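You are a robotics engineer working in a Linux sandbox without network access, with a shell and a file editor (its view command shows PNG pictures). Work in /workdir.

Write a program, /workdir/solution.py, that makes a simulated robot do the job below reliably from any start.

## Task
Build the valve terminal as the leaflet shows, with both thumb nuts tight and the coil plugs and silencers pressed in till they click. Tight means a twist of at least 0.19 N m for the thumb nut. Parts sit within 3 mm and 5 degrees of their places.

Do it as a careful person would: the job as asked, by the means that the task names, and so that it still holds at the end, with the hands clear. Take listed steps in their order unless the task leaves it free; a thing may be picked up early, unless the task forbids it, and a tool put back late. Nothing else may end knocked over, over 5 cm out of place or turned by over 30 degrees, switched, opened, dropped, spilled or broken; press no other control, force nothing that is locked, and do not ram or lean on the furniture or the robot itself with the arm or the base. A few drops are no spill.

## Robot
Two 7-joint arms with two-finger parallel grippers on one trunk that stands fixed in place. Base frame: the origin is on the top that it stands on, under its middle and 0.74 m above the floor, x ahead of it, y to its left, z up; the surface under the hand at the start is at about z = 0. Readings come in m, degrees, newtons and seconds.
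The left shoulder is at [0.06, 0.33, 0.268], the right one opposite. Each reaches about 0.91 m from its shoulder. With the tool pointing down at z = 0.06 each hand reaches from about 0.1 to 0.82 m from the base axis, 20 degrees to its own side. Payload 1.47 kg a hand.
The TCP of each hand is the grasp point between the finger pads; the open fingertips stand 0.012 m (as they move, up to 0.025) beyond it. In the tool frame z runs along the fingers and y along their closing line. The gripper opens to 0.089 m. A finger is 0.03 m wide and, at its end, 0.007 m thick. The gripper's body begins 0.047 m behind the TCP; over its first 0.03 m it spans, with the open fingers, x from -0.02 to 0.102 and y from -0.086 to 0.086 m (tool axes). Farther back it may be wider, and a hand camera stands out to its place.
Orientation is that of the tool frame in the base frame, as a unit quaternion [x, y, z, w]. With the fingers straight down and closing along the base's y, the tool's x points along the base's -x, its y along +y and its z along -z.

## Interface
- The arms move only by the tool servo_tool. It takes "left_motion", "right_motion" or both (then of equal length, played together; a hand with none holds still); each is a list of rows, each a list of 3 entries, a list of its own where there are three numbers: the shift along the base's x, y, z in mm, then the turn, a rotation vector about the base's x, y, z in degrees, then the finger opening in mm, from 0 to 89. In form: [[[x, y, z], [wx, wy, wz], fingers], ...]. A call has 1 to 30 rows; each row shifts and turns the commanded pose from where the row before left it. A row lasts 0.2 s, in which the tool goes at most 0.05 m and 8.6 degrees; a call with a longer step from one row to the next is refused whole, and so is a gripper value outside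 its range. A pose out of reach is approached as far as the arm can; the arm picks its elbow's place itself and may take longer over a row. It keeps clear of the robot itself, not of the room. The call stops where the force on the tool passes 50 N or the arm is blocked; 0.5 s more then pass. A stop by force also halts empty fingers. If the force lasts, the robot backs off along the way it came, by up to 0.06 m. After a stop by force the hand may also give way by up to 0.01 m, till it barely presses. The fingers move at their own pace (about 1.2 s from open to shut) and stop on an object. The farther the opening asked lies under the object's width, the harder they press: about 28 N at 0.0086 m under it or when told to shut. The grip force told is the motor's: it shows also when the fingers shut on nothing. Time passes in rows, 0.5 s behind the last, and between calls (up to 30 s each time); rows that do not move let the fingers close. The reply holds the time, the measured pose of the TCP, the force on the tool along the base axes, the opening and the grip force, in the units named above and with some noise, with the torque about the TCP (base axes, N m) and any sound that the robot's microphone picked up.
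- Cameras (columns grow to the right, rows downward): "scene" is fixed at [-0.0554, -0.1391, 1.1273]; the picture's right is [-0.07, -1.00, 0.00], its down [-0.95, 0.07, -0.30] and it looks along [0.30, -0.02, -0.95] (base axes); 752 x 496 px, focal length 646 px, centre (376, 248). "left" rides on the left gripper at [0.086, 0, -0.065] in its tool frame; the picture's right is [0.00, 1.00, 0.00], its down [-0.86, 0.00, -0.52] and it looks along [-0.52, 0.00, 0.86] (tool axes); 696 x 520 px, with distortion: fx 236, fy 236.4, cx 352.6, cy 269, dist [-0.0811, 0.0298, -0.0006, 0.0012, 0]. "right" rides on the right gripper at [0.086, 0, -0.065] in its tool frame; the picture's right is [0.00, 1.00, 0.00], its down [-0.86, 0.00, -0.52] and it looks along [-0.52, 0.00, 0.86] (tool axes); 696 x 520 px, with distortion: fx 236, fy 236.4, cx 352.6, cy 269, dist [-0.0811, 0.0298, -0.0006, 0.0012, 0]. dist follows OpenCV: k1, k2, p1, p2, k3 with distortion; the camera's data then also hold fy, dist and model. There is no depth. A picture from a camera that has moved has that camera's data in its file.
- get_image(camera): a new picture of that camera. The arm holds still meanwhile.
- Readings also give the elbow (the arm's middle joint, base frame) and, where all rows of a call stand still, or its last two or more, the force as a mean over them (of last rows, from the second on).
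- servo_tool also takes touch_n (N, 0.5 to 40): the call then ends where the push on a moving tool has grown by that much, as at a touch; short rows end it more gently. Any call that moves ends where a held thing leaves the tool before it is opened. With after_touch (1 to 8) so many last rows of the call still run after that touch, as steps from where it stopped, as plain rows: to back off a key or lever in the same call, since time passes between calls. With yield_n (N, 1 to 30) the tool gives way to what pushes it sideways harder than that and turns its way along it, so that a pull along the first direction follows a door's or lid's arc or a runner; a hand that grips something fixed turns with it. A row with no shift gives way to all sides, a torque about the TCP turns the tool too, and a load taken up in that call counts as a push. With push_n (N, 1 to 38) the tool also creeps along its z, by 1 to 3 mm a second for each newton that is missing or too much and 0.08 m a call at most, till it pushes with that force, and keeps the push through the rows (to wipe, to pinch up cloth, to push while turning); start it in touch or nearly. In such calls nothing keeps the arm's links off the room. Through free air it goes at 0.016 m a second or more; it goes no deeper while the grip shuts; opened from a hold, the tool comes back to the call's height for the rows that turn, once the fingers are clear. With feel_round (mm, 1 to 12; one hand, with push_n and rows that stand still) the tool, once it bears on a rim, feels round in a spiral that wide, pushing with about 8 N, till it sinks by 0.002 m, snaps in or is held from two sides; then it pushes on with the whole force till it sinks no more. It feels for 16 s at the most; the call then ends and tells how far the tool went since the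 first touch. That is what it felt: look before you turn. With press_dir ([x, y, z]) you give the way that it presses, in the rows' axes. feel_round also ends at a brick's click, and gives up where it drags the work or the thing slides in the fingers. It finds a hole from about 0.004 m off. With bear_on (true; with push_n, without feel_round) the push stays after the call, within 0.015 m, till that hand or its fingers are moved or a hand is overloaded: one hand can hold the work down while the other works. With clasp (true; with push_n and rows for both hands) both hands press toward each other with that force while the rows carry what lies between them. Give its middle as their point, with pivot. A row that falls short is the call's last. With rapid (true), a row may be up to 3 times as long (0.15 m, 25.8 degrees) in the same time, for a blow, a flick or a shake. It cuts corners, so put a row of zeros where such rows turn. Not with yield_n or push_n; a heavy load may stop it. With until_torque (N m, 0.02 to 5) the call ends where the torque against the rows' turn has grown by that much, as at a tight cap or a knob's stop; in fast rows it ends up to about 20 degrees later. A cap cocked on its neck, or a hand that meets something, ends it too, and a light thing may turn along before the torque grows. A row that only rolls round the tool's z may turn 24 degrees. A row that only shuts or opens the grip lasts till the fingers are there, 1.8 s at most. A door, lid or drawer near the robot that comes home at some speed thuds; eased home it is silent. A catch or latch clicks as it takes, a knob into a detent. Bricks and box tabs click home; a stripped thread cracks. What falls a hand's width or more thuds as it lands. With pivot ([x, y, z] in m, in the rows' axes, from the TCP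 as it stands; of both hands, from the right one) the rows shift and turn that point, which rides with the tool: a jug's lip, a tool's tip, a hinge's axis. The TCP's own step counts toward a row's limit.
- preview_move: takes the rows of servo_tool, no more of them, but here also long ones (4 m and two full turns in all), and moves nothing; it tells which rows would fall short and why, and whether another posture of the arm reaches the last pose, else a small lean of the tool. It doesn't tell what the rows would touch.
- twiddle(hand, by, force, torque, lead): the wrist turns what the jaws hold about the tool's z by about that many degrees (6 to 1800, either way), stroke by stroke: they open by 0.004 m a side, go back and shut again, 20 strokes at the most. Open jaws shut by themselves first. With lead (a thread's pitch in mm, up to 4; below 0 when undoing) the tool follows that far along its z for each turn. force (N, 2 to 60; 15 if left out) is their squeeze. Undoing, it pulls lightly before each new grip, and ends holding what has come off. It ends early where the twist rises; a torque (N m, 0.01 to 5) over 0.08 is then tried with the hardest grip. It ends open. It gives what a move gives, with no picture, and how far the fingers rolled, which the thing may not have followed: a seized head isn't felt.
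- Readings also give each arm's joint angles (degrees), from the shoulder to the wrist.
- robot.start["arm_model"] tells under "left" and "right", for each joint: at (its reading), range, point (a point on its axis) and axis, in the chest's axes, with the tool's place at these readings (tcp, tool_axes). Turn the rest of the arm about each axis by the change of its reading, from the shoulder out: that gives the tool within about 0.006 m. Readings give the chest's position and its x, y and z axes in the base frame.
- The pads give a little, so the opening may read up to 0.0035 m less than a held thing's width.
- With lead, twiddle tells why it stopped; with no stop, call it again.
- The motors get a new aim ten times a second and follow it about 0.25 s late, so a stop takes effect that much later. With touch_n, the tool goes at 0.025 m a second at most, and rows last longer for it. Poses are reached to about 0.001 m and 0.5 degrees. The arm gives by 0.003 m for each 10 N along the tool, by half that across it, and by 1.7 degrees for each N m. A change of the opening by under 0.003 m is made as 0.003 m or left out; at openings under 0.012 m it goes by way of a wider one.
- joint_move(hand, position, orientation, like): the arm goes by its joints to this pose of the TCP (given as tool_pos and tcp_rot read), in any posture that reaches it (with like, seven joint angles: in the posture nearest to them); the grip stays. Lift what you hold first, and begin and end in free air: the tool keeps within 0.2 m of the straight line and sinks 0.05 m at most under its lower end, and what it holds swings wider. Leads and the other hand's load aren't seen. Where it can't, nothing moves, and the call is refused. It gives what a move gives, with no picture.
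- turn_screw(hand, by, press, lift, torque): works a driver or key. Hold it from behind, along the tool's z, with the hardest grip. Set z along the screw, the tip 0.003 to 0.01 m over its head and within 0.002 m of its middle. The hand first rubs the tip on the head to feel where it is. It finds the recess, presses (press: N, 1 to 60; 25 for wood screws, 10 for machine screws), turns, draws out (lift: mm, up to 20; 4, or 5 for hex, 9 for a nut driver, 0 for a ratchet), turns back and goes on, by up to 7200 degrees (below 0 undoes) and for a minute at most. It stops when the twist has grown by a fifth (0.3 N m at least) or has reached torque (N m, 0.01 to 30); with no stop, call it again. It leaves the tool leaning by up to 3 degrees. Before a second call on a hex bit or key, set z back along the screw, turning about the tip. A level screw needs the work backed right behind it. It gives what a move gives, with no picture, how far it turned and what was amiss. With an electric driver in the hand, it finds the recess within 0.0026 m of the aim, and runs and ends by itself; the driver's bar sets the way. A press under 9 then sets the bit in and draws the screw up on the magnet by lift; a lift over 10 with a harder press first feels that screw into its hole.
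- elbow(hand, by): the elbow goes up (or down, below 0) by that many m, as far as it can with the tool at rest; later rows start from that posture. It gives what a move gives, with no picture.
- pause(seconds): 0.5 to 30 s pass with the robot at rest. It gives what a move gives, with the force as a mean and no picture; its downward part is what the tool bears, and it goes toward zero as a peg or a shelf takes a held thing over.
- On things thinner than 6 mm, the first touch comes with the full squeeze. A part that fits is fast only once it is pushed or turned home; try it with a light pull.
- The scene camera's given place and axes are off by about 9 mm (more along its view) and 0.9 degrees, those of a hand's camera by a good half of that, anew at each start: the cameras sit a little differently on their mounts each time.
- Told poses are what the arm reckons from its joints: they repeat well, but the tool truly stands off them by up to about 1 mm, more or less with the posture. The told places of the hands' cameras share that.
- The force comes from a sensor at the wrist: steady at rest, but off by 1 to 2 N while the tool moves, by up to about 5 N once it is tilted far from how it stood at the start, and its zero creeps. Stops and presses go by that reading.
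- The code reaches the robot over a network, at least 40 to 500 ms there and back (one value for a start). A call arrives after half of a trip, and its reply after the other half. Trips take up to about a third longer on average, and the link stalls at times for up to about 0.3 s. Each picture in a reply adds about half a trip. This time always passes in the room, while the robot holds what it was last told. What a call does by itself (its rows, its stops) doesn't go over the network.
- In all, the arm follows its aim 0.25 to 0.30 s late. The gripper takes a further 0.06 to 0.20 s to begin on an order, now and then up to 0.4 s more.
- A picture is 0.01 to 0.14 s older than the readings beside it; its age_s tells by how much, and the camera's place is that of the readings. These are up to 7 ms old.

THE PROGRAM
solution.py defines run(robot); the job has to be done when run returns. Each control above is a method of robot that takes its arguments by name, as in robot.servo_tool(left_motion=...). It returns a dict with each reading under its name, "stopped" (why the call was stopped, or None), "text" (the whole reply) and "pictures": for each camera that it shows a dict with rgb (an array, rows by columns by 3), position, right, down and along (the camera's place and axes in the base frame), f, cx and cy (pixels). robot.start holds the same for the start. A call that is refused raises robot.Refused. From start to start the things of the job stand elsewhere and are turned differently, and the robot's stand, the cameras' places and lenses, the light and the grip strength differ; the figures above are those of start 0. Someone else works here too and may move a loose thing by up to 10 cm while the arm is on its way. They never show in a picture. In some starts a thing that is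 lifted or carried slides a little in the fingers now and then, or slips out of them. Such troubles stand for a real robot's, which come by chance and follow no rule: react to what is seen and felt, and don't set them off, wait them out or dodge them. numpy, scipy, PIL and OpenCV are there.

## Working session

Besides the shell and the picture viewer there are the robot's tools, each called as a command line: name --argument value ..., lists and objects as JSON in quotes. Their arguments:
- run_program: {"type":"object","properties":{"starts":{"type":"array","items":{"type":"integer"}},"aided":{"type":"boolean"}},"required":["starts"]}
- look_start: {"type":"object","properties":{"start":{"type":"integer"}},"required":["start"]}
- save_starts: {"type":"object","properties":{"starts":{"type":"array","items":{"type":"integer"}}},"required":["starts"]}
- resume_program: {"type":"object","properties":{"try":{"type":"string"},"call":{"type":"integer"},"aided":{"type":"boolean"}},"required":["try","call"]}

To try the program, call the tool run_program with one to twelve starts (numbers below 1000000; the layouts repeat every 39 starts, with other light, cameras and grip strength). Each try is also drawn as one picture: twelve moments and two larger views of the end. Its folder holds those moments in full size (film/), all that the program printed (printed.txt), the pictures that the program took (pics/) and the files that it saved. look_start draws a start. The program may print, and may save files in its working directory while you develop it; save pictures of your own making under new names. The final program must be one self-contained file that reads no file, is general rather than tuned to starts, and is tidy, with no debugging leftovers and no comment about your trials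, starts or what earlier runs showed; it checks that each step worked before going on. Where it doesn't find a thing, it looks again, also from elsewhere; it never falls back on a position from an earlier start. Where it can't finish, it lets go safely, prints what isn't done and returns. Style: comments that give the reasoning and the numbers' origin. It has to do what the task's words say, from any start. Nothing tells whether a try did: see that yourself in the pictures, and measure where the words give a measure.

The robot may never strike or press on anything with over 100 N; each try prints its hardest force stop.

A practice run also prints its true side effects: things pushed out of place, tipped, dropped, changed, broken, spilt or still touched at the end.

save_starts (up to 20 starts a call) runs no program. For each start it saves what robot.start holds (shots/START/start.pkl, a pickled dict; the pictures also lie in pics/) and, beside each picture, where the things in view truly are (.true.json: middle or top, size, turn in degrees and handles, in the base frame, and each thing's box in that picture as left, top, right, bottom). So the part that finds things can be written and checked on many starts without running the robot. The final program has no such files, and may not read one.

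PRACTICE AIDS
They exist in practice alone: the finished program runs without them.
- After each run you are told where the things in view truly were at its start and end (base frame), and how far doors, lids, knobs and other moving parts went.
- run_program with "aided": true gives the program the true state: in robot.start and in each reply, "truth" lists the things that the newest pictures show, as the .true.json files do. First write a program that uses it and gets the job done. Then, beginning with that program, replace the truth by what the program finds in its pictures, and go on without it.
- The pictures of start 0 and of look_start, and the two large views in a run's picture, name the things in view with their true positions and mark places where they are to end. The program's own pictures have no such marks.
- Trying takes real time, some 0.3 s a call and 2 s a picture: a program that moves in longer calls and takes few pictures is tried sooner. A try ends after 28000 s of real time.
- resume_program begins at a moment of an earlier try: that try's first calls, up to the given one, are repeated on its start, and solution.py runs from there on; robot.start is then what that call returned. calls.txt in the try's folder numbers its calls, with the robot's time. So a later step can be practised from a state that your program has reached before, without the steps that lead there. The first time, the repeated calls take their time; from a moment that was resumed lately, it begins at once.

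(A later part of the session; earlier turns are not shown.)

run_program --starts '[45,46,47,48,49,53,55,58,39,54,56,57]' --aided true

```text
start 45: the program ran to its end; ended at 1938 s after 831 calls; force stops 0; side effects: none; picture: runs/027_start45/film.png
truly, at the start (base frame, m): solenoid valve middle [0.304, 0.582, 0.03], turned -164.0 degrees; solenoid valve middle [0.265, 0.401, 0.03], turned -139.0 degrees; solenoid valve middle [0.422, 0.46, 0.03], turned -101.0 degrees; solenoid valve middle [0.177, 0.413, 0.03], turned -122.0 degrees; blanking block middle [0.154, 0.148, 0.015], turned 86.0 degrees; clamp bar middle [0.332, 0.174, 0.005], turned 80.0 degrees; thumb nut middle [0.329, -0.127, 0.009], turned -144.0 degrees; thumb nut middle [0.19, -0.218, 0.009], turned -33.0 degrees; silencer middle [0.289, -0.173, 0.008], turned -67.0 degrees; silencer middle [0.225, -0.35, 0.008], turned -96.0 degrees; coil plug middle [0.46, -0.364, 0.009], turned 76.0 degrees; coil plug middle [0.144, 0.03, 0.009], turned 175.0 degrees; coil plug middle [0.313, 0.006, 0.009], turned 133.0 degrees; coil plug middle [0.096, 0.069, 0.009], turned -35.0 degrees; leaflet middle [0.511, 0.078, 0.133], turned -100.0 degrees; silencer holder middle [0.345, -0.22, 0.009], turned -90.0 degrees
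truly, at the end (base frame, m): solenoid valve middle [0.25, 0.07, 0.06], turned -90.0 degrees; solenoid valve middle [0.25, 0.106, 0.06], turned -90.0 degrees; solenoid valve middle [0.25, 0.142, 0.06], turned -90.0 degrees; solenoid valve middle [0.25, -0.002, 0.06], turned -90.0 degrees; blanking block middle [0.25, 0.034, 0.045], turned 90.0 degrees; clamp bar middle [0.238, 0.07, 0.065], turned -90.0 degrees; thumb nut middle [0.238, 0.192, 0.078], turned -138.0 degrees; thumb nut middle [0.238, -0.052, 0.078], turned -162.0 degrees; silencer middle [0.268, 0.225, 0.057], turned -3.0 degrees; silencer middle [0.268, -0.085, 0.057], turned -60.0 degrees; coil plug middle [0.266, -0.002, 0.095], turned 0.0 degrees; coil plug middle [0.266, 0.07, 0.095], turned -1.0 degrees; coil plug middle [0.266, 0.106, 0.096], turned 0.0 degrees; coil plug middle [0.266, 0.142, 0.096], turned 0.0 degrees
fitting the coil plug in station 3: the coil plug lies otherwise than it seemed
real 2789 cpu 175 sim 1938 calls 831 pics 134 fitted 14

start 46: the program ran to its end; ended at 1653 s after 690 calls; force stops 0; side effects: none; picture: runs/027_start46/film.png
truly, at the start (base frame, m): solenoid valve middle [0.312, 0.357, 0.03], turned -15.0 degrees; solenoid valve middle [0.281, 0.568, 0.03], turned 60.0 degrees; solenoid valve middle [0.228, 0.295, 0.03], turned -38.0 degrees; blanking block middle [0.458, 0.553, 0.015], turned -172.0 degrees; clamp bar middle [0.153, 0.192, 0.005], turned 94.0 degrees; thumb nut middle [0.376, 0.011, 0.009], turned 155.0 degrees; thumb nut middle [0.208, -0.083, 0.009], turned -10.0 degrees; silencer middle [0.212, -0.164, 0.008], turned -69.0 degrees; silencer middle [0.497, -0.356, 0.008], turned -95.0 degrees; coil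 plug middle [0.154, -0.221, 0.009], turned 88.0 degrees; coil plug middle [0.082, 0.101, 0.009], turned 87.0 degrees; coil plug middle [0.208, 0.048, 0.009], turned -171.0 degrees; coil plug middle [0.225, -0.035, 0.009], turned 140.0 degrees; leaflet middle [0.572, 0.081, 0.133], turned -90.0 degrees; silencer holder middle [0.395, -0.17, 0.009], turned -90.0 degrees
truly, at the end (base frame, m): solenoid valve middle [0.3, 0.12, 0.06], turned -90.0 degrees; solenoid valve middle [0.3, 0.048, 0.059], turned -90.0 degrees; solenoid valve middle [0.3, 0.192, 0.06], turned -90.0 degrees; solenoid valve middle [0.3, 0.156, 0.06], turned -90.0 degrees; blanking block middle [0.3, 0.084, 0.045], turned 90.0 degrees; clamp bar middle [0.289, 0.12, 0.065], turned 90.0 degrees; thumb nut middle [0.288, 0.242, 0.078], turned -125.0 degrees; thumb nut middle [0.288, -0.002, 0.078], turned -113.0 degrees; silencer middle [0.318, 0.275, 0.057], turned -6.0 degrees; silencer middle [0.318, -0.035, 0.057], turned -157.0 degrees; coil plug middle [0.316, 0.156, 0.096], turned 180.0 degrees; coil plug middle [0.316, 0.048, 0.095], turned -179.0 degrees; coil plug middle [0.316, 0.12, 0.095], turned 0.0 degrees; coil plug middle [0.316, 0.192, 0.096], turned 0.0 degrees
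fitting the right silencer: the silencer lies otherwise than it seemed
real 2492 cpu 139 sim 1653 calls 690 pics 113 fitted 14

start 47: the program ran to its end; ended at 1704 s after 717 calls; force stops 0; side effects: none; picture: runs/027_start47/film.png
truly, at the start (base frame, m): solenoid valve middle [0.382, 0.032, 0.03], turned -117.0 degrees; solenoid valve middle [0.123, -0.025, 0.03], turned 8.0 degrees; solenoid valve middle [0.2, 0.173, 0.03], turned 128.0 degrees; solenoid valve middle [0.404, 0.146, 0.03], turned -102.0 degrees; blanking block middle [0.298, 0.312, 0.015], turned 126.0 degrees; clamp bar middle [0.105, -0.18, 0.005], turned -152.0 degrees; thumb nut middle [0.258, -0.378, 0.009], turned 33.0 degrees; silencer middle [0.396, -0.082, 0.008], turned 26.0 degrees; silencer middle [0.405, -0.25, 0.008], turned 114.0 degrees; coil plug middle [0.489, -0.467, 0.009], turned -168.0 degrees; coil plug middle [0.428, -0.553, 0.009], turned 86.0 degrees; coil plug middle [0.395, -0.155, 0.009], turned -89.0 degrees; coil plug middle [0.351, -0.577, 0.009], turned -94.0 degrees; leaflet middle [0.552, -0.137, 0.133], turned -87.0 degrees; silencer holder middle [0.395, -0.42, 0.009], turned -90.0 degrees
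truly, at the end (base frame, m): solenoid valve middle [0.3, -0.058, 0.06], turned -90.0 degrees; solenoid valve middle [0.3, -0.202, 0.06], turned -90.0 degrees; solenoid valve middle [0.3, -0.13, 0.06], turned -90.0 degrees; solenoid valve middle [0.3, -0.094, 0.06], turned -90.0 degrees; blanking block middle [0.3, -0.166, 0.045], turned -90.0 degrees; clamp bar middle [0.287, -0.131, 0.065], turned 90.0 degrees; thumb nut middle [0.288, -0.252, 0.078], turned 3.0 degrees; thumb nut middle [0.288, -0.008, 0.078], turned -12.0 degrees; silencer middle [0.318, 0.025, 0.057], turned 179.0 degrees; silencer middle [0.318, -0.285, 0.057], turned -105.0 degrees; coil plug middle [0.316, -0.094, 0.095], turned -1.0 degrees; coil plug middle [0.316, -0.057, 0.096], turned -1.0 degrees; coil plug middle [0.316, -0.13, 0.095], turned -3.0 degrees; coil plug middle [0.316, -0.202, 0.095], turned -89.0 degrees
real 2444 cpu 149 sim 1704 calls 717 pics 117 fitted 14

start 48: the program ran to its end; ended at 1828 s after 775 calls; force stops 0; side effects: none; picture: runs/027_start48/film.png
truly, at the start (base frame, m): solenoid valve middle [0.418, 0.255, 0.03], turned 9.0 degrees; solenoid valve middle [0.438, 0.415, 0.03], turned 177.0 degrees; solenoid valve middle [0.341, 0.504, 0.03], turned 29.0 degrees; solenoid valve middle [0.259, 0.336, 0.03], turned 140.0 degrees; blanking block middle [0.334, 0.315, 0.015], turned 101.0 degrees; clamp bar middle [0.216, 0.133, 0.005], turned -103.0 degrees; thumb nut middle [0.391, 0.042, 0.009], turned 81.0 degrees; thumb nut middle [0.46, -0.227, 0.009], turned 114.0 degrees; silencer middle [0.215, -0.145, 0.008], turned -26.0 degrees; silencer middle [0.271, -0.413, 0.008], turned -111.0 degrees; coil plug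 middle [0.334, -0.16, 0.009], turned -77.0 degrees; coil plug middle [0.308, -0.214, 0.009], turned -17.0 degrees; coil plug middle [0.454, -0.32, 0.009], turned 164.0 degrees; coil plug middle [0.055, -0.165, 0.009], turned -161.0 degrees; leaflet middle [0.566, 0.098, 0.133], turned -93.0 degrees; silencer holder middle [0.395, -0.22, 0.009], turned -90.0 degrees
truly, at the end (base frame, m): solenoid valve middle [0.3, 0.142, 0.06], turned -90.0 degrees; solenoid valve middle [0.3, 0.106, 0.06], turned -90.0 degrees; solenoid valve middle [0.3, 0.07, 0.06], turned -91.0 degrees; solenoid valve middle [0.3, -0.002, 0.06], turned -90.0 degrees; blanking block middle [0.3, 0.034, 0.045], turned 89.0 degrees; clamp bar middle [0.289, 0.07, 0.065], turned -90.0 degrees; thumb nut middle [0.288, -0.052, 0.078], turned -87.0 degrees; thumb nut middle [0.288, 0.192, 0.078], turned 139.0 degrees; silencer middle [0.318, 0.225, 0.057], turned -25.0 degrees; silencer middle [0.318, -0.085, 0.057], turned 49.0 degrees; coil plug middle [0.316, 0.07, 0.095], turned -180.0 degrees; coil plug middle [0.316, 0.142, 0.096], turned 179.0 degrees; coil plug middle [0.316, 0.106, 0.095], turned -87.0 degrees; coil plug middle [0.316, -0.002, 0.095], turned 180.0 degrees
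fitting the blue valve in station 5: the blue valve is no longer there
fitting the blue valve in station 5: the blue valve does not go in
fitting the left silencer: the silencer lies otherwise than it seemed
real 2614 cpu 170 sim 1828 calls 775 pics 124 fitted 14

start 49: the program ran to its end; ended at 1562 s after 725 calls; force stops 0; side effects: none; picture: runs/027_start49/film.png
truly, at the start (base frame, m): solenoid valve middle [0.391, 0.22, 0.03], turned 163.0 degrees; solenoid valve middle [0.191, 0.373, 0.03], turned -93.0 degrees; solenoid valve middle [0.407, 0.417, 0.03], turned 43.0 degrees; solenoid valve middle [0.202, 0.434, 0.03], turned 31.0 degrees; blanking block middle [0.261, 0.495, 0.015], turned -104.0 degrees; clamp bar middle [0.156, 0.153, 0.005], turned 87.0 degrees; thumb nut middle [0.345, -0.087, 0.009], turned -30.0 degrees; thumb nut middle [0.25, -0.242, 0.009], turned 102.0 degrees; silencer middle [0.093, -0.14, 0.008], turned -155.0 degrees; silencer middle [0.415, 0.112, 0.008], turned 62.0 degrees; coil plug middle [0.174, -0.091, 0.009], turned -49.0 degrees; coil plug middle [0.297, -0.113, 0.009], turned 76.0 degrees; coil plug middle [0.325, -0.177, 0.009], turned -67.0 degrees; coil plug middle [0.081, -0.073, 0.009], turned -87.0 degrees; leaflet middle [0.578, 0.097, 0.133], turned -92.0 degrees; silencer holder middle [0.395, -0.17, 0.009], turned -90.0 degrees
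truly, at the end (base frame, m): solenoid valve middle [0.3, 0.192, 0.06], turned -90.0 degrees; solenoid valve middle [0.3, 0.156, 0.06], turned -90.0 degrees; solenoid valve middle [0.3, 0.12, 0.06], turned -90.0 degrees; solenoid valve middle [0.3, 0.048, 0.059], turned -90.0 degrees; blanking block middle [0.3, 0.084, 0.045], turned 90.0 degrees; clamp bar middle [0.288, 0.119, 0.065], turned 90.0 degrees; thumb nut middle [0.288, 0.242, 0.078], turned 102.0 degrees; thumb nut middle [0.288, -0.002, 0.078], turned -87.0 degrees; silencer middle [0.318, -0.035, 0.057], turned -160.0 degrees; silencer middle [0.318, 0.275, 0.057], turned 107.0 degrees; coil plug middle [0.316, 0.156, 0.095], turned -91.0 degrees; coil plug middle [0.316, 0.12, 0.095], turned 180.0 degrees; coil plug middle [0.316, 0.192, 0.096], turned 0.0 degrees; coil plug middle [0.316, 0.048, 0.095], turned 179.0 degrees
fitting the coil plug in station 3: the coil plug does not sit well in the fingers
real 2398 cpu 137 sim 1562 calls 725 pics 119 fitted 14

start 53: the program ran to its end; ended at 2051 s after 998 calls; force stops 0; side effects: none; picture: runs/027_start53/film.png
truly, at the start (base frame, m): solenoid valve middle [0.087, 0.149, 0.03], turned 85.0 degrees; solenoid valve middle [0.164, 0.132, 0.03], turned -22.0 degrees; solenoid valve middle [0.403, 0.429, 0.03], turned -22.0 degrees; solenoid valve middle [0.336, 0.305, 0.03], turned -124.0 degrees; blanking block middle [0.51, 0.392, 0.015], turned 7.0 degrees; clamp bar middle [0.233, 0.066, 0.005], turned -95.0 degrees; thumb nut middle [0.363, -0.034, 0.009], turned 52.0 degrees; thumb nut middle [0.159, 0.046, 0.009], turned 36.0 degrees; silencer middle [0.066, -0.206, 0.008], turned -108.0 degrees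; silencer middle [0.207, -0.304, 0.008], turned -122.0 degrees; coil plug middle [0.165, -0.068, 0.009], turned 123.0 degrees; coil plug middle [0.277, -0.245, 0.009], turned -125.0 degrees; coil plug middle [0.198, -0.15, 0.009], turned -174.0 degrees; coil plug middle [0.245, -0.156, 0.009], turned 23.0 degrees; leaflet middle [0.563, 0.013, 0.133], turned -93.0 degrees; silencer holder middle [0.395, -0.22, 0.009], turned -90.0 degrees
truly, at the end (base frame, m): solenoid valve middle [0.3, 0.07, 0.06], turned -89.0 degrees; solenoid valve middle [0.3, 0.106, 0.06], turned -90.0 degrees; solenoid valve middle [0.3, 0.142, 0.06], turned -89.0 degrees; solenoid valve middle [0.3, -0.002, 0.06], turned -90.0 degrees; blanking block middle [0.3, 0.034, 0.045], turned -89.0 degrees; clamp bar middle [0.289, 0.07, 0.066], turned 90.0 degrees; thumb nut middle [0.288, -0.052, 0.078], turned 33.0 degrees; thumb nut middle [0.288, 0.192, 0.081], turned -39.0 degrees; silencer middle [0.318, -0.085, 0.057], turned 160.0 degrees; silencer middle [0.318, 0.225, 0.057], turned -160.0 degrees; coil plug middle [0.316, 0.106, 0.095], turned 1.0 degrees; coil plug middle [0.316, -0.003, 0.095], turned 1.0 degrees; coil plug middle [0.316, 0.07, 0.095], turned 3.0 degrees; coil plug middle [0.316, 0.142, 0.095], turned -180.0 degrees
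making room: the clamp bar is not between the fingers
fitting the blue valve in station 2: the blue valve does not sit well in the fingers
fitting the blue valve in station 2: the blue valve is not between the fingers
fitting the blue valve in station 5: the hand did not get through (stopped in row 3 (left hand): the held thing left the tool)
fitting the left thumb nut: the thumb nut is not seen on its place
fitting the left silencer: the robot refuses the way
fitting the left silencer: the arm was stopped on its way
fitting the right silencer: the robot refuses the way
fitting the right silencer: the robot refuses the way
fitting the right silencer: the fingers did not close on the silencer as they should
real 2953 cpu 270 sim 2050 calls 998 pics 171 fitted 14

start 55: the program ran to its end; ended at 768 s after 364 calls; force stops 0; side effects: none; picture: runs/027_start55/film.png
truly, at the start (base frame, m): solenoid valve middle [0.078, -0.144, 0.03], turned 40.0 degrees; solenoid valve middle [0.489, 0.294, 0.03], turned 159.0 degrees; solenoid valve middle [0.246, 0.395, 0.03], turned 102.0 degrees; solenoid valve middle [0.276, 0.281, 0.03], turned 180.0 degrees; blanking block middle [0.082, 0.231, 0.015], turned 139.0 degrees; clamp bar middle [0.172, 0.113, 0.005], turned -170.0 degrees; thumb nut middle [0.333, -0.542, 0.009], turned -162.0 degrees; thumb nut middle [0.046, -0.209, 0.009], turned 104.0 degrees; silencer middle [0.472, -0.389, 0.008], turned -113.0 degrees; silencer middle [0.409, -0.317, 0.008], turned -66.0 degrees; coil plug middle [0.276, -0.409, 0.009], turned 53.0 degrees; coil plug middle [0.258, -0.525, 0.009], turned -59.0 degrees; coil plug middle [0.218, -0.33, 0.009], turned -19.0 degrees; coil plug middle [0.377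, -0.23, 0.009], turned 159.0 degrees; leaflet middle [0.528, -0.053, 0.133], turned -89.0 degrees; silencer holder middle [0.345, -0.37, 0.009], turned -90.0 degrees
truly, at the end (base frame, m): solenoid valve middle [0.25, -0.008, 0.06], turned -90.0 degrees; solenoid valve middle [0.25, -0.044, 0.06], turned -90.0 degrees; solenoid valve middle [0.25, -0.08, 0.06], turned -90.0 degrees; solenoid valve middle [0.25, -0.152, 0.06], turned -90.0 degrees; blanking block middle [0.25, -0.116, 0.045], turned 89.0 degrees; clamp bar middle [0.238, -0.079, 0.065], turned -90.0 degrees; thumb nut middle [0.238, 0.042, 0.079], turned 58.0 degrees; thumb nut middle [0.369, -0.122, 0.009], turned 56.0 degrees; silencer middle [0.472, -0.389, 0.008], turned -113.0 degrees; silencer middle [0.409, -0.317, 0.008], turned -66.0 degrees; coil plug middle [0.276, -0.409, 0.009], turned 53.0 degrees; coil plug middle [0.258, -0.525, 0.009], turned -59.0 degrees; coil plug middle [0.218, -0.33, 0.009], turned -19.0 degrees; coil plug middle [0.377, -0.23, 0.009], turned 159.0 degrees
fitting the right thumb nut: there is no way to get hold of the thumb nut
fitting the right thumb nut: there is no way to get hold of the thumb nut
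fitting the right thumb nut: there is no way to get hold of the thumb nut
fitting the right thumb nut: there is no way to get hold of the thumb nut
fitting the right thumb nut: there is no way to get hold of the thumb nut
Stopped: fitting the right thumb nut does not succeed. Not done: fitting the right thumb nut, tightening the right thumb nut, tightening the left thumb nut, retightening the right thumb nut, fitting the coil plug in station 1, pressing in the coil plug in station 1, fitting the coil plug in station 2, pressing in the coil plug in station 2, fitting the coil plug in station 3, pressing in the coil plug in station 3, fitting the coil plug in station 5, pressing in the coil plug in station 5, fitting the left silencer, pressing in the left silencer, fitting the right silencer, pressing in the right silencer.
real 1212 cpu 139 sim 768 calls 364 pics 69 fitted 7

start 58: the program ran to its end; ended at 1571 s after 682 calls; force stops 0; side effects: none; picture: runs/027_start58/film.png
truly, at the start (base frame, m): solenoid valve middle [0.402, 0.07, 0.03], turned 118.0 degrees; solenoid valve middle [0.223, 0.47, 0.03], turned 118.0 degrees; solenoid valve middle [0.419, 0.411, 0.03], turned 132.0 degrees; solenoid valve middle [0.324, 0.284, 0.03], turned -82.0 degrees; blanking block middle [0.438, 0.299, 0.015], turned -150.0 degrees; clamp bar middle [0.181, 0.092, 0.005], turned -89.0 degrees; thumb nut middle [0.254, -0.299, 0.009], turned -171.0 degrees; thumb nut middle [0.045, -0.149, 0.009], turned 39.0 degrees; silencer middle [-0.001, -0.081, 0.008], turned -128.0 degrees; silencer middle [0.398, -0.044, 0.008], turned -104.0 degrees; coil plug middle [0.134, -0.065, 0.009], turned -67.0 degrees; coil plug middle [0.332, -0.133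, 0.009], turned 120.0 degrees; coil plug middle [0.142, -0.116, 0.009], turned -19.0 degrees; coil plug middle [0.307, -0.3, 0.009], turned 173.0 degrees; silencer holder middle [0.395, -0.22, 0.009], turned -90.0 degrees; leaflet middle [0.552, 0.006, 0.133], turned -88.0 degrees
truly, at the end (base frame, m): solenoid valve middle [0.3, 0.07, 0.06], turned -90.0 degrees; solenoid valve middle [0.3, -0.002, 0.06], turned -90.0 degrees; solenoid valve middle [0.3, 0.142, 0.06], turned -90.0 degrees; solenoid valve middle [0.3, 0.106, 0.06], turned -90.0 degrees; blanking block middle [0.3, 0.034, 0.045], turned 90.0 degrees; clamp bar middle [0.287, 0.071, 0.065], turned -90.0 degrees; thumb nut middle [0.288, 0.192, 0.078], turned -110.0 degrees; thumb nut middle [0.288, -0.052, 0.078], turned 110.0 degrees; silencer middle [0.318, -0.085, 0.057], turned -114.0 degrees; silencer middle [0.318, 0.225, 0.057], turned 94.0 degrees; coil plug middle [0.316, 0.07, 0.096], turned 0.0 degrees; coil plug middle [0.316, 0.106, 0.095], turned 1.0 degrees; coil plug middle [0.316, 0.142, 0.096], turned 180.0 degrees; coil plug middle [0.316, -0.002, 0.095], turned 0.0 degrees
real 2278 cpu 135 sim 1571 calls 682 pics 112 fitted 14

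start 39: the program ran to its end; ended at 1712 s after 704 calls; force stops 0; side effects: none; picture: runs/027_start39/film.png
truly, at the start (base frame, m): solenoid valve middle [0.4, 0.081, 0.03], turned -77.0 degrees; solenoid valve middle [0.224, -0.057, 0.03], turned -113.0 degrees; solenoid valve middle [0.248, 0.045, 0.03], turned 156.0 degrees; solenoid valve middle [0.373, 0.223, 0.03], turned 147.0 degrees; blanking block middle [0.409, -0.141, 0.015], turned 11.0 degrees; clamp bar middle [0.16, -0.523, 0.005], turned -57.0 degrees; thumb nut middle [0.187, -0.212, 0.009], turned 8.0 degrees; thumb nut middle [0.364, -0.296, 0.009], turned 127.0 degrees; silencer middle [0.186, -0.337, 0.008], turned 114.0 degrees; silencer middle [0.319, -0.551, 0.008], turned 54.0 degrees; coil plug middle [0.412, -0.633, 0.009], turned -131.0 degrees; coil plug middle [0.387, -0.2, 0.009], turned 7.0 degrees; coil plug middle [0.328, -0.456, 0.009], turned 47.0 degrees; coil plug middle [0.332, -0.708, 0.009], turned -95.0 degrees; leaflet middle [0.572, -0.308, 0.133], turned -83.0 degrees
truly, at the end (base frame, m): solenoid valve middle [0.3, -0.158, 0.06], turned -90.0 degrees; solenoid valve middle [0.3, -0.194, 0.06], turned -90.0 degrees; solenoid valve middle [0.3, -0.23, 0.06], turned -90.0 degrees; solenoid valve middle [0.3, -0.302, 0.059], turned -89.0 degrees; blanking block middle [0.3, -0.266, 0.045], turned -91.0 degrees; clamp bar middle [0.289, -0.23, 0.065], turned -90.0 degrees; thumb nut middle [0.288, -0.352, 0.078], turned -25.0 degrees; thumb nut middle [0.288, -0.108, 0.078], turned 41.0 degrees; silencer middle [0.318, -0.075, 0.057], turned 123.0 degrees; silencer middle [0.318, -0.385, 0.057], turned -123.0 degrees; coil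 plug middle [0.316, -0.158, 0.096], turned 92.0 degrees; coil plug middle [0.316, -0.194, 0.096], turned 0.0 degrees; coil plug middle [0.316, -0.23, 0.097], turned -1.0 degrees; coil plug middle [0.316, -0.302, 0.095], turned 0.0 degrees
fitting the right thumb nut: the thumb nut is not between the fingers
real 2508 cpu 147 sim 1712 calls 704 pics 119 fitted 14

start 54: the program ran to its end; ended at 2358 s after 1043 calls; force stops 0; side effects: none; picture: runs/027_start54/film.png
truly, at the start (base frame, m): solenoid valve middle [0.604, 0.446, 0.03], turned 90.0 degrees; solenoid valve middle [0.396, 0.514, 0.03], turned -130.0 degrees; solenoid valve middle [0.307, 0.389, 0.03], turned -102.0 degrees; solenoid valve middle [0.495, 0.363, 0.03], turned 13.0 degrees; blanking block middle [0.618, 0.352, 0.015], turned -168.0 degrees; clamp bar middle [0.304, 0.263, 0.005], turned -138.0 degrees; thumb nut middle [0.013, -0.218, 0.009], turned 68.0 degrees; thumb nut middle [0.085, 0.131, 0.009], turned 167.0 degrees; silencer middle [-0.029, 0.214, 0.008], turned 91.0 degrees; silencer middle [0.348, -0.171, 0.008], turned -55.0 degrees; coil plug middle [0.157, 0.064, 0.009], turned 136.0 degrees; coil plug middle [0.269, -0.142, 0.009], turned 179.0 degrees; coil plug middle [0.132, -0.021, 0.009], turned -125.0 degrees; coil plug middle [0.152, -0.159, 0.009], turned 2.0 degrees; leaflet middle [0.502, 0.035, 0.133], turned -134.0 degrees; silencer holder middle [0.194, -0.081, 0.009], turned -135.0 degrees
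truly, at the end (base frame, m): solenoid valve middle [0.383, 0.241, 0.059], turned -135.0 degrees; solenoid valve middle [0.358, 0.216, 0.06], turned -135.0 degrees; solenoid valve middle [0.333, 0.191, 0.06], turned -135.0 degrees; solenoid valve middle [0.281, 0.14, 0.06], turned -135.0 degrees; blanking block middle [0.307, 0.166, 0.045], turned -135.0 degrees; clamp bar middle [0.324, 0.2, 0.065], turned 45.0 degrees; thumb nut middle [0.238, 0.113, 0.079], turned -78.0 degrees; thumb nut middle [0.41, 0.286, 0.078], turned -34.0 degrees; silencer middle [0.455, 0.288, 0.057], turned 98.0 degrees; silencer middle [0.235, 0.069, 0.057], turned -78.0 degrees; coil plug middle [0.369, 0.205, 0.096], turned -45.0 degrees; coil plug middle [0.395, 0.23, 0.095], turned 45.0 degrees; coil plug middle [0.344, 0.179, 0.095], turned -46.0 degrees; coil plug middle [0.293, 0.128, 0.096], turned -46.0 degrees; leaflet middle [0.502, 0.035, 0.133], turned -134.0 degrees; silencer holder middle [0.194, -0.081, 0.009], turned -135.0 degrees
fitting the right silencer: no free way for the arm
fitting the right silencer: the hand did not get through (stopped in row 3 (right hand): the force on the tool changed by as much as was asked)
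fitting the right silencer: the silencer is not between the fingers
fitting the right silencer: the hand did not get through (stopped in row 1 (left hand): the held thing left the tool)
fitting the right silencer: the silencer is not between the fingers
fitting the right silencer: the silencer is not between the fingers
fitting the right silencer: the hand did not get through (stopped in row 3 (left hand): the held thing left the tool)
fitting the right silencer: the hand did not get through (stopped in row 3 (left hand): the held thing left the tool)
fitting the right silencer: the hand did not get through (stopped in row 3 (left hand): the held thing left the tool)
fitting the right silencer: the hand did not get through (stopped in row 3 (left hand): the held thing left the tool)
fitting the right silencer: the hand did not get through (stopped in row 3 (left hand): the held thing left the tool)
Stopped: fitting the right silencer does not succeed. Not done: fitting the right silencer, pressing in the right silencer.
real 3297 cpu 286 sim 2358 calls 1043 pics 205 fitted 13

start 56: the program ran to its end; ended at 1704 s after 689 calls; force stops 0; side effects: none; picture: runs/027_start56/film.png
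truly, at the start (base frame, m): solenoid valve middle [0.437, 0.531, 0.03], turned -153.0 degrees; solenoid valve middle [0.201, 0.202, 0.03], turned -92.0 degrees; solenoid valve middle [0.316, 0.292, 0.03], turned 106.0 degrees; solenoid valve middle [0.173, 0.276, 0.03], turned -85.0 degrees; blanking block middle [0.37, 0.43, 0.015], turned -173.0 degrees; clamp bar middle [0.178, -0.003, 0.005], turned -111.0 degrees; thumb nut middle [0.18, -0.17, 0.009], turned 35.0 degrees; thumb nut middle [0.291, -0.435, 0.009], turned 26.0 degrees; silencer middle [0.379, -0.021, 0.008], turned 118.0 degrees; silencer middle [0.295, -0.233, 0.008], turned 133.0 degrees; coil plug middle [0.084, -0.226, 0.009], turned -24.0 degrees; coil plug middle [0.389, -0.131, 0.009], turned 74.0 degrees; coil plug middle [0.287, -0.157, 0.009], turned -11.0 degrees; coil plug middle [0.162, -0.373, 0.009], turned -113.0 degrees; leaflet middle [0.566, 0.154, 0.133], turned -99.0 degrees; silencer holder middle [0.395, -0.22, 0.009], turned -90.0 degrees
truly, at the end (base frame, m): solenoid valve middle [0.3, 0.07, 0.06], turned -90.0 degrees; solenoid valve middle [0.3, 0.106, 0.06], turned -90.0 degrees; solenoid valve middle [0.3, 0.142, 0.06], turned -90.0 degrees; solenoid valve middle [0.3, -0.002, 0.059], turned -90.0 degrees; blanking block middle [0.3, 0.034, 0.045], turned -90.0 degrees; clamp bar middle [0.288, 0.07, 0.065], turned -90.0 degrees; thumb nut middle [0.288, 0.192, 0.078], turned 119.0 degrees; thumb nut middle [0.288, -0.052, 0.078], turned -168.0 degrees; silencer middle [0.318, -0.085, 0.057], turned 102.0 degrees; silencer middle [0.318, 0.225, 0.057], turned -15.0 degrees; coil plug middle [0.316, 0.07, 0.095], turned -1.0 degrees; coil plug middle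 [0.316, 0.106, 0.096], turned -1.0 degrees; coil plug middle [0.316, 0.142, 0.096], turned 180.0 degrees; coil plug middle [0.316, -0.002, 0.095], turned -179.0 degrees
fitting the clamp bar: the clamp bar is not seen on its place
fitting the coil plug in station 5: no free way for the arm
real 2451 cpu 156 sim 1703 calls 689 pics 112 fitted 14

start 57: the program ran to its end; ended at 1444 s after 632 calls; force stops 1, the hardest at 50 N; side effects: none; picture: runs/027_start57/film.png
truly, at the start (base frame, m): solenoid valve middle [0.227, 0.327, 0.03], turned 9.0 degrees; solenoid valve middle [0.241, 0.513, 0.03], turned 25.0 degrees; solenoid valve middle [0.371, 0.316, 0.03], turned -7.0 degrees; solenoid valve middle [0.362, 0.565, 0.03], turned -91.0 degrees; blanking block middle [0.274, 0.409, 0.015], turned -21.0 degrees; clamp bar middle [0.21, 0.15, 0.005], turned -89.0 degrees; thumb nut middle [0.521, -0.184, 0.009], turned -86.0 degrees; thumb nut middle [0.367, -0.299, 0.009], turned 16.0 degrees; silencer middle [0.357, -0.189, 0.008], turned 9.0 degrees; silencer middle [0.304, -0.105, 0.008], turned -149.0 degrees; coil plug middle [0.357, 0.114, 0.009], turned 89.0 degrees; coil plug middle [0.073, -0.068, 0.009], turned -147.0 degrees; coil plug middle [0.211, -0.192, 0.009], turned -25.0 degrees; coil plug middle [0.108, 0.131, 0.009], turned 82.0 degrees; leaflet middle [0.548, 0.254, 0.133], turned -75.0 degrees; silencer holder middle [0.395, -0.12, 0.009], turned -90.0 degrees
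truly, at the end (base frame, m): solenoid valve middle [0.3, 0.242, 0.06], turned -90.0 degrees; solenoid valve middle [0.3, 0.098, 0.06], turned -90.0 degrees; solenoid valve middle [0.3, 0.17, 0.06], turned -90.0 degrees; solenoid valve middle [0.3, 0.206, 0.06], turned -90.0 degrees; blanking block middle [0.3, 0.134, 0.045], turned -90.0 degrees; clamp bar middle [0.288, 0.171, 0.065], turned -90.0 degrees; thumb nut middle [0.288, 0.292, 0.078], turned -48.0 degrees; thumb nut middle [0.288, 0.048, 0.078], turned -153.0 degrees; silencer middle [0.357, -0.189, 0.008], turned 9.0 degrees; silencer middle [0.304, -0.105, 0.008], turned -149.0 degrees; coil plug middle [0.316, 0.242, 0.096], turned -1.0 degrees; coil plug middle [0.075, -0.153, 0.009], turned -180.0 degrees; coil plug middle [0.316, 0.206, 0.095], turned 0.0 degrees; coil plug middle [0.316, 0.17, 0.096], turned 0.0 degrees; sensor carton middle [0.245, -0.8, 0.009], turned -6.0 degrees
fitting the coil plug in station 5: there is no way to get hold of the coil plug
fitting the coil plug in station 5: there is no way to get hold of the coil plug
fitting the coil plug in station 5: there is no way to get hold of the coil plug
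fitting the coil plug in station 5: there is no way to get hold of the coil plug
fitting the coil plug in station 5: there is no way to get hold of the coil plug
Stopped: fitting the coil plug in station 5 does not succeed. Not done: fitting the coil plug in station 5, pressing in the coil plug in station 5, fitting the left silencer, pressing in the left silencer, fitting the right silencer, pressing in the right silencer.
real 2227 cpu 159 sim 1444 calls 632 pics 107 fitted 11
```

```bash
cd /workdir && grep -vE "^  #" runs/027_start55/log.txt | cut -c1-260 | grep -nE "nut|thumb|DRAG|STUDY" | tail -32; echo; grep -vE "^  #" runs/027_start57/log.txt | cut -c1-260 | tail -42; grep -E "passed its|force on the tool p|stopped" runs/027_start57/log.txt | grep -v "as much as" | cut -c1-300
```

```text
1:   obs 4 things 17.5s  +white(78,-143,30|40,0 s0.7 t2.3) +clamp(171,115,5|10,0 s0.5 t1.9) +thumb(47,-208,9|-171,0 s0.6 t2.3) +blue (491,298,30|158,0 s0.5 t2.0)
2:   obs 12 things 40.3s  +holde(345,-368,9|-89,0 s0.6 t2.2) +blank(80,234,15|-41,0 s0.1 t1.8) +coil (378,-229,9|-110,90 s0.8 t2.5) +silen(473,-386,8|-97,93 s0.2 t1.6) +coil (276,-407,9|144,90 s0.6 t1.9) +coil (259,-522,9|27,90 s0.5 t1.8) +thumb(333,-539,9|-131,
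9:   obs 14 things 8.1s  +thumb(333,-541,9|-130,0 s0.9 t2.5) +coil (258,-524,9|32,90 s0.9 t2.3) +silen(473,-387,8|-94,93 s0.6 t2.1)
14:   obs 15 things 3.3s  +white(76,-144,30|39,0 s1.5 t2.6) +thumb(45,-210,9|-170,0 s1.1 t2.7)
109:PICK thumb nut [ 333. -541.    9.] right fits cost 0 6 0 real 848
110:   obs 15 things 1.2s  +thumb(333,-543,9|-131,0 s1.2 t2.6) +coil (276,-409,9|143,90 s1.1 t2.8)
111:   low 0.93 [ 0.29 -0.04  0.12] truth [('mb nut', array([-0.8,  1.1,  0.3]), -162.0, 0)]
113:   measure 0.87 [-0.01  0.8  -1.14  0.   -0.    0.  ] truth [('mb nut', array([-1.4, -1.8, -1.4]), -122.0, 0)]
115:   measure 0.92 [-0.    0.2  -0.14  0.   -0.    0.  ] truth [('mb nut', array([-1.3, -1.8, -1. ]), -122.0, 0)]
117:SEAT left thumb nut True from [-0.66  0.47 14.19 -0.08 -0.07  0.15] to [ 0.34  0.37  7.19 -0.08 -0.07  0.15]
119:   locate 5.9 b 0.94 [('mb nut', array([ 0.3, -0.3,  5.5]), -122.0, 0)]
121:   locate 3.1 b 0.97 [('mb nut', array([ 0.3, -0.3,  2.5]), -121.0, 0)]
123:   locate 0.9 b 0.97 [('mb nut', array([ 0.3, -0.3,  0.5]), 58.0, 0)]
125:   locate 0.0 b 0.95 [('mb nut', array([ 0.3, -0.3,  0.5]), 58.0, 0)]
126:DONE fitting the left thumb nut 658s
127:PICK thumb nut [  45. -210.    9.] right STAGE to [ 370. -119.    0.] cost 20 15 6 real 1037
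128:   obs 15 things 1.0s  +thumb(45,-208,9|-171,0 s1.1 t2.4)
129:   low 0.82 [ 0.35 -0.14 -0.  ] truth [('mb nut', array([ 0.6, -0.6,  0.4]), 104.0, 0)]
131:   measure 0.58 [-2.22  0.54  3.87  0.    0.    0.  ] truth [('mb nut', array([-1. , -0. ,  3.4]), 55.0, 1)]
132:   obs 15 things 1.0s  +thumb(369,-121,5|14,0 s1.1 t2.4)
133:AGAIN fitting the right thumb nut 722s
134:SAY fitting the right thumb nut: there is no way to get hold of the thumb nut
136:AGAIN fitting the right thumb nut 722s
137:SAY fitting the right thumb nut: there is no way to get hold of the thumb nut
139:AGAIN fitting the right thumb nut 722s
140:SAY fitting the right thumb nut: there is no way to get hold of the thumb nut
142:AGAIN fitting the right thumb nut 722s
143:SAY fitting the right thumb nut: there is no way to get hold of the thumb nut
145:AGAIN fitting the right thumb nut 722s
146:SAY fitting the right thumb nut: there is no way to get hold of the thumb nut
148:AGAIN fitting the right thumb nut 722s
149:SAY Stopped: fitting the right thumb nut does not succeed. Not done: fitting the right thumb nut, tightening the right thumb nut, tightening the left thumb nut, retightening the right thumb nut, fitting the coil plug in station 1, pressing in the coil plug in 

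PICK coil plug [160.  33.   9.] left fits cost 3 12 11 real 1953
   obs 15 things 0.5s  +coil (162,32,9|136,90 s1.1 t2.8)
   low 0.79 [-0.54 -0.24 -0.02] truth [('l plug', array([-0.4,  1. ,  0.2]), 45.0, 90)]
   hold vs plan [1.2  0.   0.96 0.   0.03 0.  ]
   measure 0.71 [-0.1  -0.5  -0.23 -0.    0.   -0.  ] truth [('l plug', array([-1.3, -0.6,  0.4]), 0.0, 0)]
   manifold [ 0.06  0.06 -0.02 -0.04  0.06  0.06]
   measure 0.70 [-0.01 -0.24 -0.02 -0.    0.    0.  ] truth [('l plug', array([-1. , -0.3, -0.3]), 0.0, 0)]
   manifold [-0.22  0.    0.05 -0.04  0.05  0.19]
SEAT coil plug in station 3 True from [ 0.07  0.09 10.28  0.15 -0.3  -0.17] to [ 1.77  1.69  3.28 -1.51  2.    2.13]
DONE fitting the coil plug in station 3 1327s
   manifold [ 0.31 -0.57  0.04 -0.22  0.02 -0.11]
DONE pressing in the coil plug in station 3 1342s
PICK coil plug [ 72. -68.   9.] right STAGE to [  71. -149.    9.] cost 19 31 16 real 2074
   obs 15 things 1.5s  +coil (72,-67,9|-57,90 s1.1 t2.6)
   low 0.68 [-0.21  0.05  0.05] truth [('l plug', array([ 0.9, -1.1,  0.1]), -147.0, 90)]
   hold vs plan [ 0.29  0.    0.21 -0.    0.25  0.  ]
   measure 0.77 [-1.03  0.31  1.81  0.   -0.   -0.  ] truth [('l plug', array([ 1.3, -0.1,  2.8]), -89.0, 90)]
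   obs 15 things 0.7s  +coil (56,-149,7|-89,90 s1.2 t2.8)
AGAIN fitting the coil plug in station 5 1383s
DRAG coil plug [  56. -149.    7.] left way [20. -4.  0.] tool z [-0.37 -0.21 -0.91] cost 17
   obs 15 things 1.1s  +coil (57,-149,7|-88,90 s1.2 t2.6)
   obs 15 things 0.6s  +coil (75,-153,7|-88,90 s1.3 t2.7)
   truth after [('l plug', array([19.3, -3.8,  1.7]), -180.0, 90)]
AGAIN fitting the coil plug in station 5 1417s
SAY fitting the coil plug in station 5: there is no way to get hold of the coil plug
   obs 15 things 0.4s  
AGAIN fitting the coil plug in station 5 1417s
SAY fitting the coil plug in station 5: there is no way to get hold of the coil plug
   obs 15 things 0.2s  
AGAIN fitting the coil plug in station 5 1417s
SAY fitting the coil plug in station 5: there is no way to get hold of the coil plug
   obs 15 things 0.2s  
AGAIN fitting the coil plug in station 5 1417s
SAY fitting the coil plug in station 5: there is no way to get hold of the coil plug
   obs 15 things 0.2s  
AGAIN fitting the coil plug in station 5 1417s
SAY fitting the coil plug in station 5: there is no way to get hold of the coil plug
   obs 15 things 0.4s  
AGAIN fitting the coil plug in station 5 1417s
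SAY Stopped: fitting the coil plug in station 5 does not succeed. Not done: fitting the coil plug in station 5, pressing in the coil plug in station 5, fitting the left silencer, pressing in the left silencer, fitting the right silencer, pressing in the right 
   obs 15 things 0.2s  
SAY real 2227 cpu 159 sim 1444 calls 632 pics 107 fitted 11
  #43 114s servo l {'touch_n': 3} [366.7 103.9  42.2] F [-0.4 -0.1  0.8] w 0.0 T [ 0.02 -0.04  0.01] q [ 35   5   2 147   0  28   7] dR  stopped in row 7 (left hand): the force on the tool changed by as much  
  #45 118s servo l {'touch_n': 15} [404.4  95.5  42.1] F [-0.3  0.3  1. ] w 0.0 T [ 0.01 -0.03  0.  ] q [ 33  10   1 140   0  30   5] dR  stopped in row 12 (left hand): the force on the tool passed its limit  {'stops so far': '1, the hardest at 50 N'} 
  #66 152s servo l {'touch_n': 3} [420.1  23.7  29.9] F [ 0.1 -0.2  0.3] w 22.0 T [0.07 0.01 0.02] q [  20   25    1  136   99   55 -158] dR  stopped in row 5 (left hand): the force on the tool changed by as much {'stops so far': '1, the hardest at 50 N'} 
  #96 198s servo r {'touch_n': 5} [289.8 242.3  75.9] F [ 0.6 -0.6 -1. ] w 22.0 T [ 0.02 -0.03 -0.01] q [68 38  0 89  0 53 68] dR [-0.1 -0.1 -0.3] stopped in row 5 (right hand): the force on the tool changed by as muc {'stops so far': '1, the hardest at 50 N'} 
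  #128 257s servo l {'touch_n': 5} [289.1 205.7  77.6] F [-0.4 -0.2 -0.8] w 22.0 T [ 0.03 -0.03  0.  ] q [ 28 -26   0 170   1  36  28] dR [-0.1  0.1 -0.1] stopped in row 4 (left hand): the force on the tool changed by as much {'stops so far': '1, the hardest at 50 N'} 
  #129 263s servo l {'push_n': 8, 'feel_round': 3} [288.6 205.2  71.9] F [0.  1.  0.9] w 22.0 T [ 0.02 -0.03  0.  ] q [ 28 -24   1 170   0  35  29] dR [ 0.6 -0.1  0.4] stopped in row 3 (left hand): it sank and bears again, or is held from {'the left tool went since the first touch': [-0.0008, -0.000
  #163 309s servo r {'touch_n': 5} [289.2 170.9  77.4] F [-0.3 -0.8  0.4] w 22.0 T [ 0.06  0.02 -0.01] q [ 65  26   1 108   0  45  66] dR [ 0.2 -0.1  0.2] stopped in row 4 (right hand): the force on the tool changed by as muc {'stops so far': '1, the hardest at 50 N'} 
  #164 320s servo r {'push_n': 8, 'feel_round': 3} [288.2 169.5  71.7] F [ 0.  -0.4  1.1] w 22.0 T [-0.01  0.03 -0.02] q [ 66  26   0 110  -2  43  67] dR [ 0.5 -2.1  0.2] stopped in row 3 (right hand): it sank and bears again, or is held fro {'the right tool went since the first touch': [-0.0011, -0
  #196 361s servo l {'touch_n': 5} [289.8  98.   75.1] F [-0.4 -0.3  0.6] w 22.0 T [ 0.01 -0.03  0.01] q [  47  -11   -2  158   -1   33 -134] dR [-0.  -0.1 -0.1] stopped in row 5 (left hand): the force on the tool changed by as much {'stops so far': '1, the hardest at 50 N'} 
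  #197 373s servo l {'push_n': 8, 'feel_round': 3} [286.7  96.9  72. ] F [0.2 0.3 0.9] w 22.0 T [0.01 0.01 0.01] q [  46  -11    1  159   -7   31 -126] dR [ 1.5 -3.3  0.6] stopped in row 3 (left hand): it sank and bears again, or is held from {'the left tool went since the first touch': [-0.0032, -0
  #223 412s servo l {'touch_n': 3} [417.    6.2  30.8] F [0.  0.2 0.8] w 22.0 T [-0.07  0.04 -0.02] q [ 52  25   0 121 -43  47 -49] dR  stopped in row 6 (left hand): the force on the tool changed by as much {'stops so far': '1, the hardest at 50 N'} 
  #254 455s servo r {'touch_n': 5} [288.4 133.9  71. ] F [-0.1 -0.4  0.8] w 22.0 T [ 0.04  0.   -0.01] q [  63   21    1  117   -1   42 -116] dR [-0.  -0.1 -0.3] stopped in row 7 (right hand): the force on the tool changed by as muc {'stops so far': '1, the hardest at 50 N'} 
  #275 482s servo r {'touch_n': 5} [287.2 135.   86.4] F [0.8 0.  0.6] w 14.0 T [ 0.1  -0.01  0.  ] q [ 62  20   2 116  -1  44 -25] dR [ 0.4 -0.1  0.2] stopped in row 15 (right hand): the force on the tool changed by as mu {'stops so far': '1, the hardest at 50 N'} 
  #302 517s servo r {'touch_n': 5} [288.  292.4 109.1] F [ 0.1 -0.4 -0.3] w 24.8 T [ 0.05  0.02 -0.01] q [ 60  46  14  71 -12  65 -14] dR [-0.   0.3 -0. ] stopped in row 5 (right hand): the force on the tool changed by as muc {'stops so far': '1, the hardest at 50 N'} 
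  #303 530s servo r {'push_n': 8, 'feel_round': 3} [288.  293.  100.8] F [ 1.  -0.1  0.4] w 24.0 T [0.05 0.02 0.  ] q [ 61  48  15  69 -12  65 -15] dR [-0.9 -0.1  1.3] stopped in row 3 (right hand): it sank and bears again, or is held fro {'the right tool went since the first touch': [-0.0001, 0.001
  #344 708s servo l {'touch_n': 5} [288.   47.4 104.5] F [-0.3  0.   0.6] w 24.8 T [-0.05 -0.09  0.01] q [ 48  -9   3 149   1  39 -40] dR [-0.2 -0.1 -0.1] stopped in row 6 (left hand): the force on the tool changed by as much {'stops so far': '1, the hardest at 50 N'} 
  #429 1088s servo l {'touch_n': 3} [419.9  66.4  31.8] F [0.  0.2 0.5] w 18.0 T [-0.02  0.01  0.  ] q [ 35  14  -4 139  71  28  56] dR  stopped in row 6 (left hand): the force on the tool changed by as much {'stops so far': '1, the hardest at 50 N'} 
  #451 1116s servo l {'touch_n': 5} [337.  241.6 119.1] F [ 0.   0.6 -0.2] w 18.0 T [-0.06  0.03  0.07] q [ 11  12   1 124   8  88   8] dR [ 0.1 -0.1 -0. ] stopped in row 3 (left hand): the force on the tool changed by as much {'stops so far': '1, the hardest at 50 N'} 
  #464 1147s servo l {'touch_n': 3} [316.4 242.5 137.7] F [-0.6 -0.1  1.2] w 0.0 T [ 0.    0.   -0.01] q [ 19 -34   0 163   0  51  18] dR [-0.1 -0.  -0.2] stopped in row 4 (left hand): the force on the tool changed by as much {'stops so far': '1, the hardest at 50 N'} 
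  #489 1182s servo l {'touch_n': 5} [337.1 206.4 117.8] F [0.  0.7 0.2] w 18.0 T [-0.03  0.04  0.01] q [ 17  14  -2 122  11  88  10] dR [ 0.1  0.  -0.1] stopped in row 3 (left hand): the force on the tool changed by as much {'stops so far': '1, the hardest at 50 N'} 
  #502 1214s servo l {'touch_n': 3} [316.7 206.  137.9] F [-0.4  0.   0.8] w 0.0 T [ 0.   -0.01  0.  ] q [ 25 -30   1 160   1  50  25] dR [0.1 0.1 0.1] stopped in row 5 (left hand): the force on the tool changed by as much {'stops so far': '1, the hardest at 50 N'} 
  #528 1261s servo r {'touch_n': 3} [159.8  31.2  27.3] F [ 0.9 -0.1  0.9] w 18.0 T [-0.01  0.13 -0.02] q [ 66   7   8 149  -2  25  31] dR  stopped in row 6 (right hand): the force on the tool changed by as muc {'stops so far': '1, the hardest at 50 N'} 
  #557 1304s servo l {'touch_n': 5} [336.7 170.  118.2] F [-0.2  0.9  2. ] w 18.0 T [-0.01  0.13  0.02] q [ 20  16   0 120  14  88  14] dR [ 0.1 -0.2 -0.2] stopped in row 5 (left hand): the force on the tool changed by as much {'stops so far': '1, the hardest at 50 N'} 
  #570 1336s servo l {'touch_n': 3} [316.9 169.2 138.1] F [-0.2  0.1  0.4] w 0.0 T [0.01 0.02 0.01] q [ 31 -26   1 158   1  48  32] dR [0.1 0.1 0.3] stopped in row 5 (left hand): the force on the tool changed by as much {'stops so far': '1, the hardest at 50 N'} 
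  #598 1380s servo r {'touch_n': 3} [  79.9 -149.8   27.5] F [1.3 0.  1. ] w 18.0 T [-0.03  0.02 -0.08] q [ 151  -32 -119  158    8   56 -147] dR  stopped in row 6 (right hand): the force on the tool changed by as muc {'stops so far': '1, the hardest at 50 N'} 
  #616 1412s servo l {'touch_n': 3} [  65.6 -147.5   41.6] F [0.  0.1 0.5] w 0.0 T [-0.02  0.04  0.  ] q [ 79  17   6 132  49  28 -20] dR  stopped in row 6 (left hand): the force on the tool changed by as much {'stops so far': '1, the hardest at 50 N'} 
```

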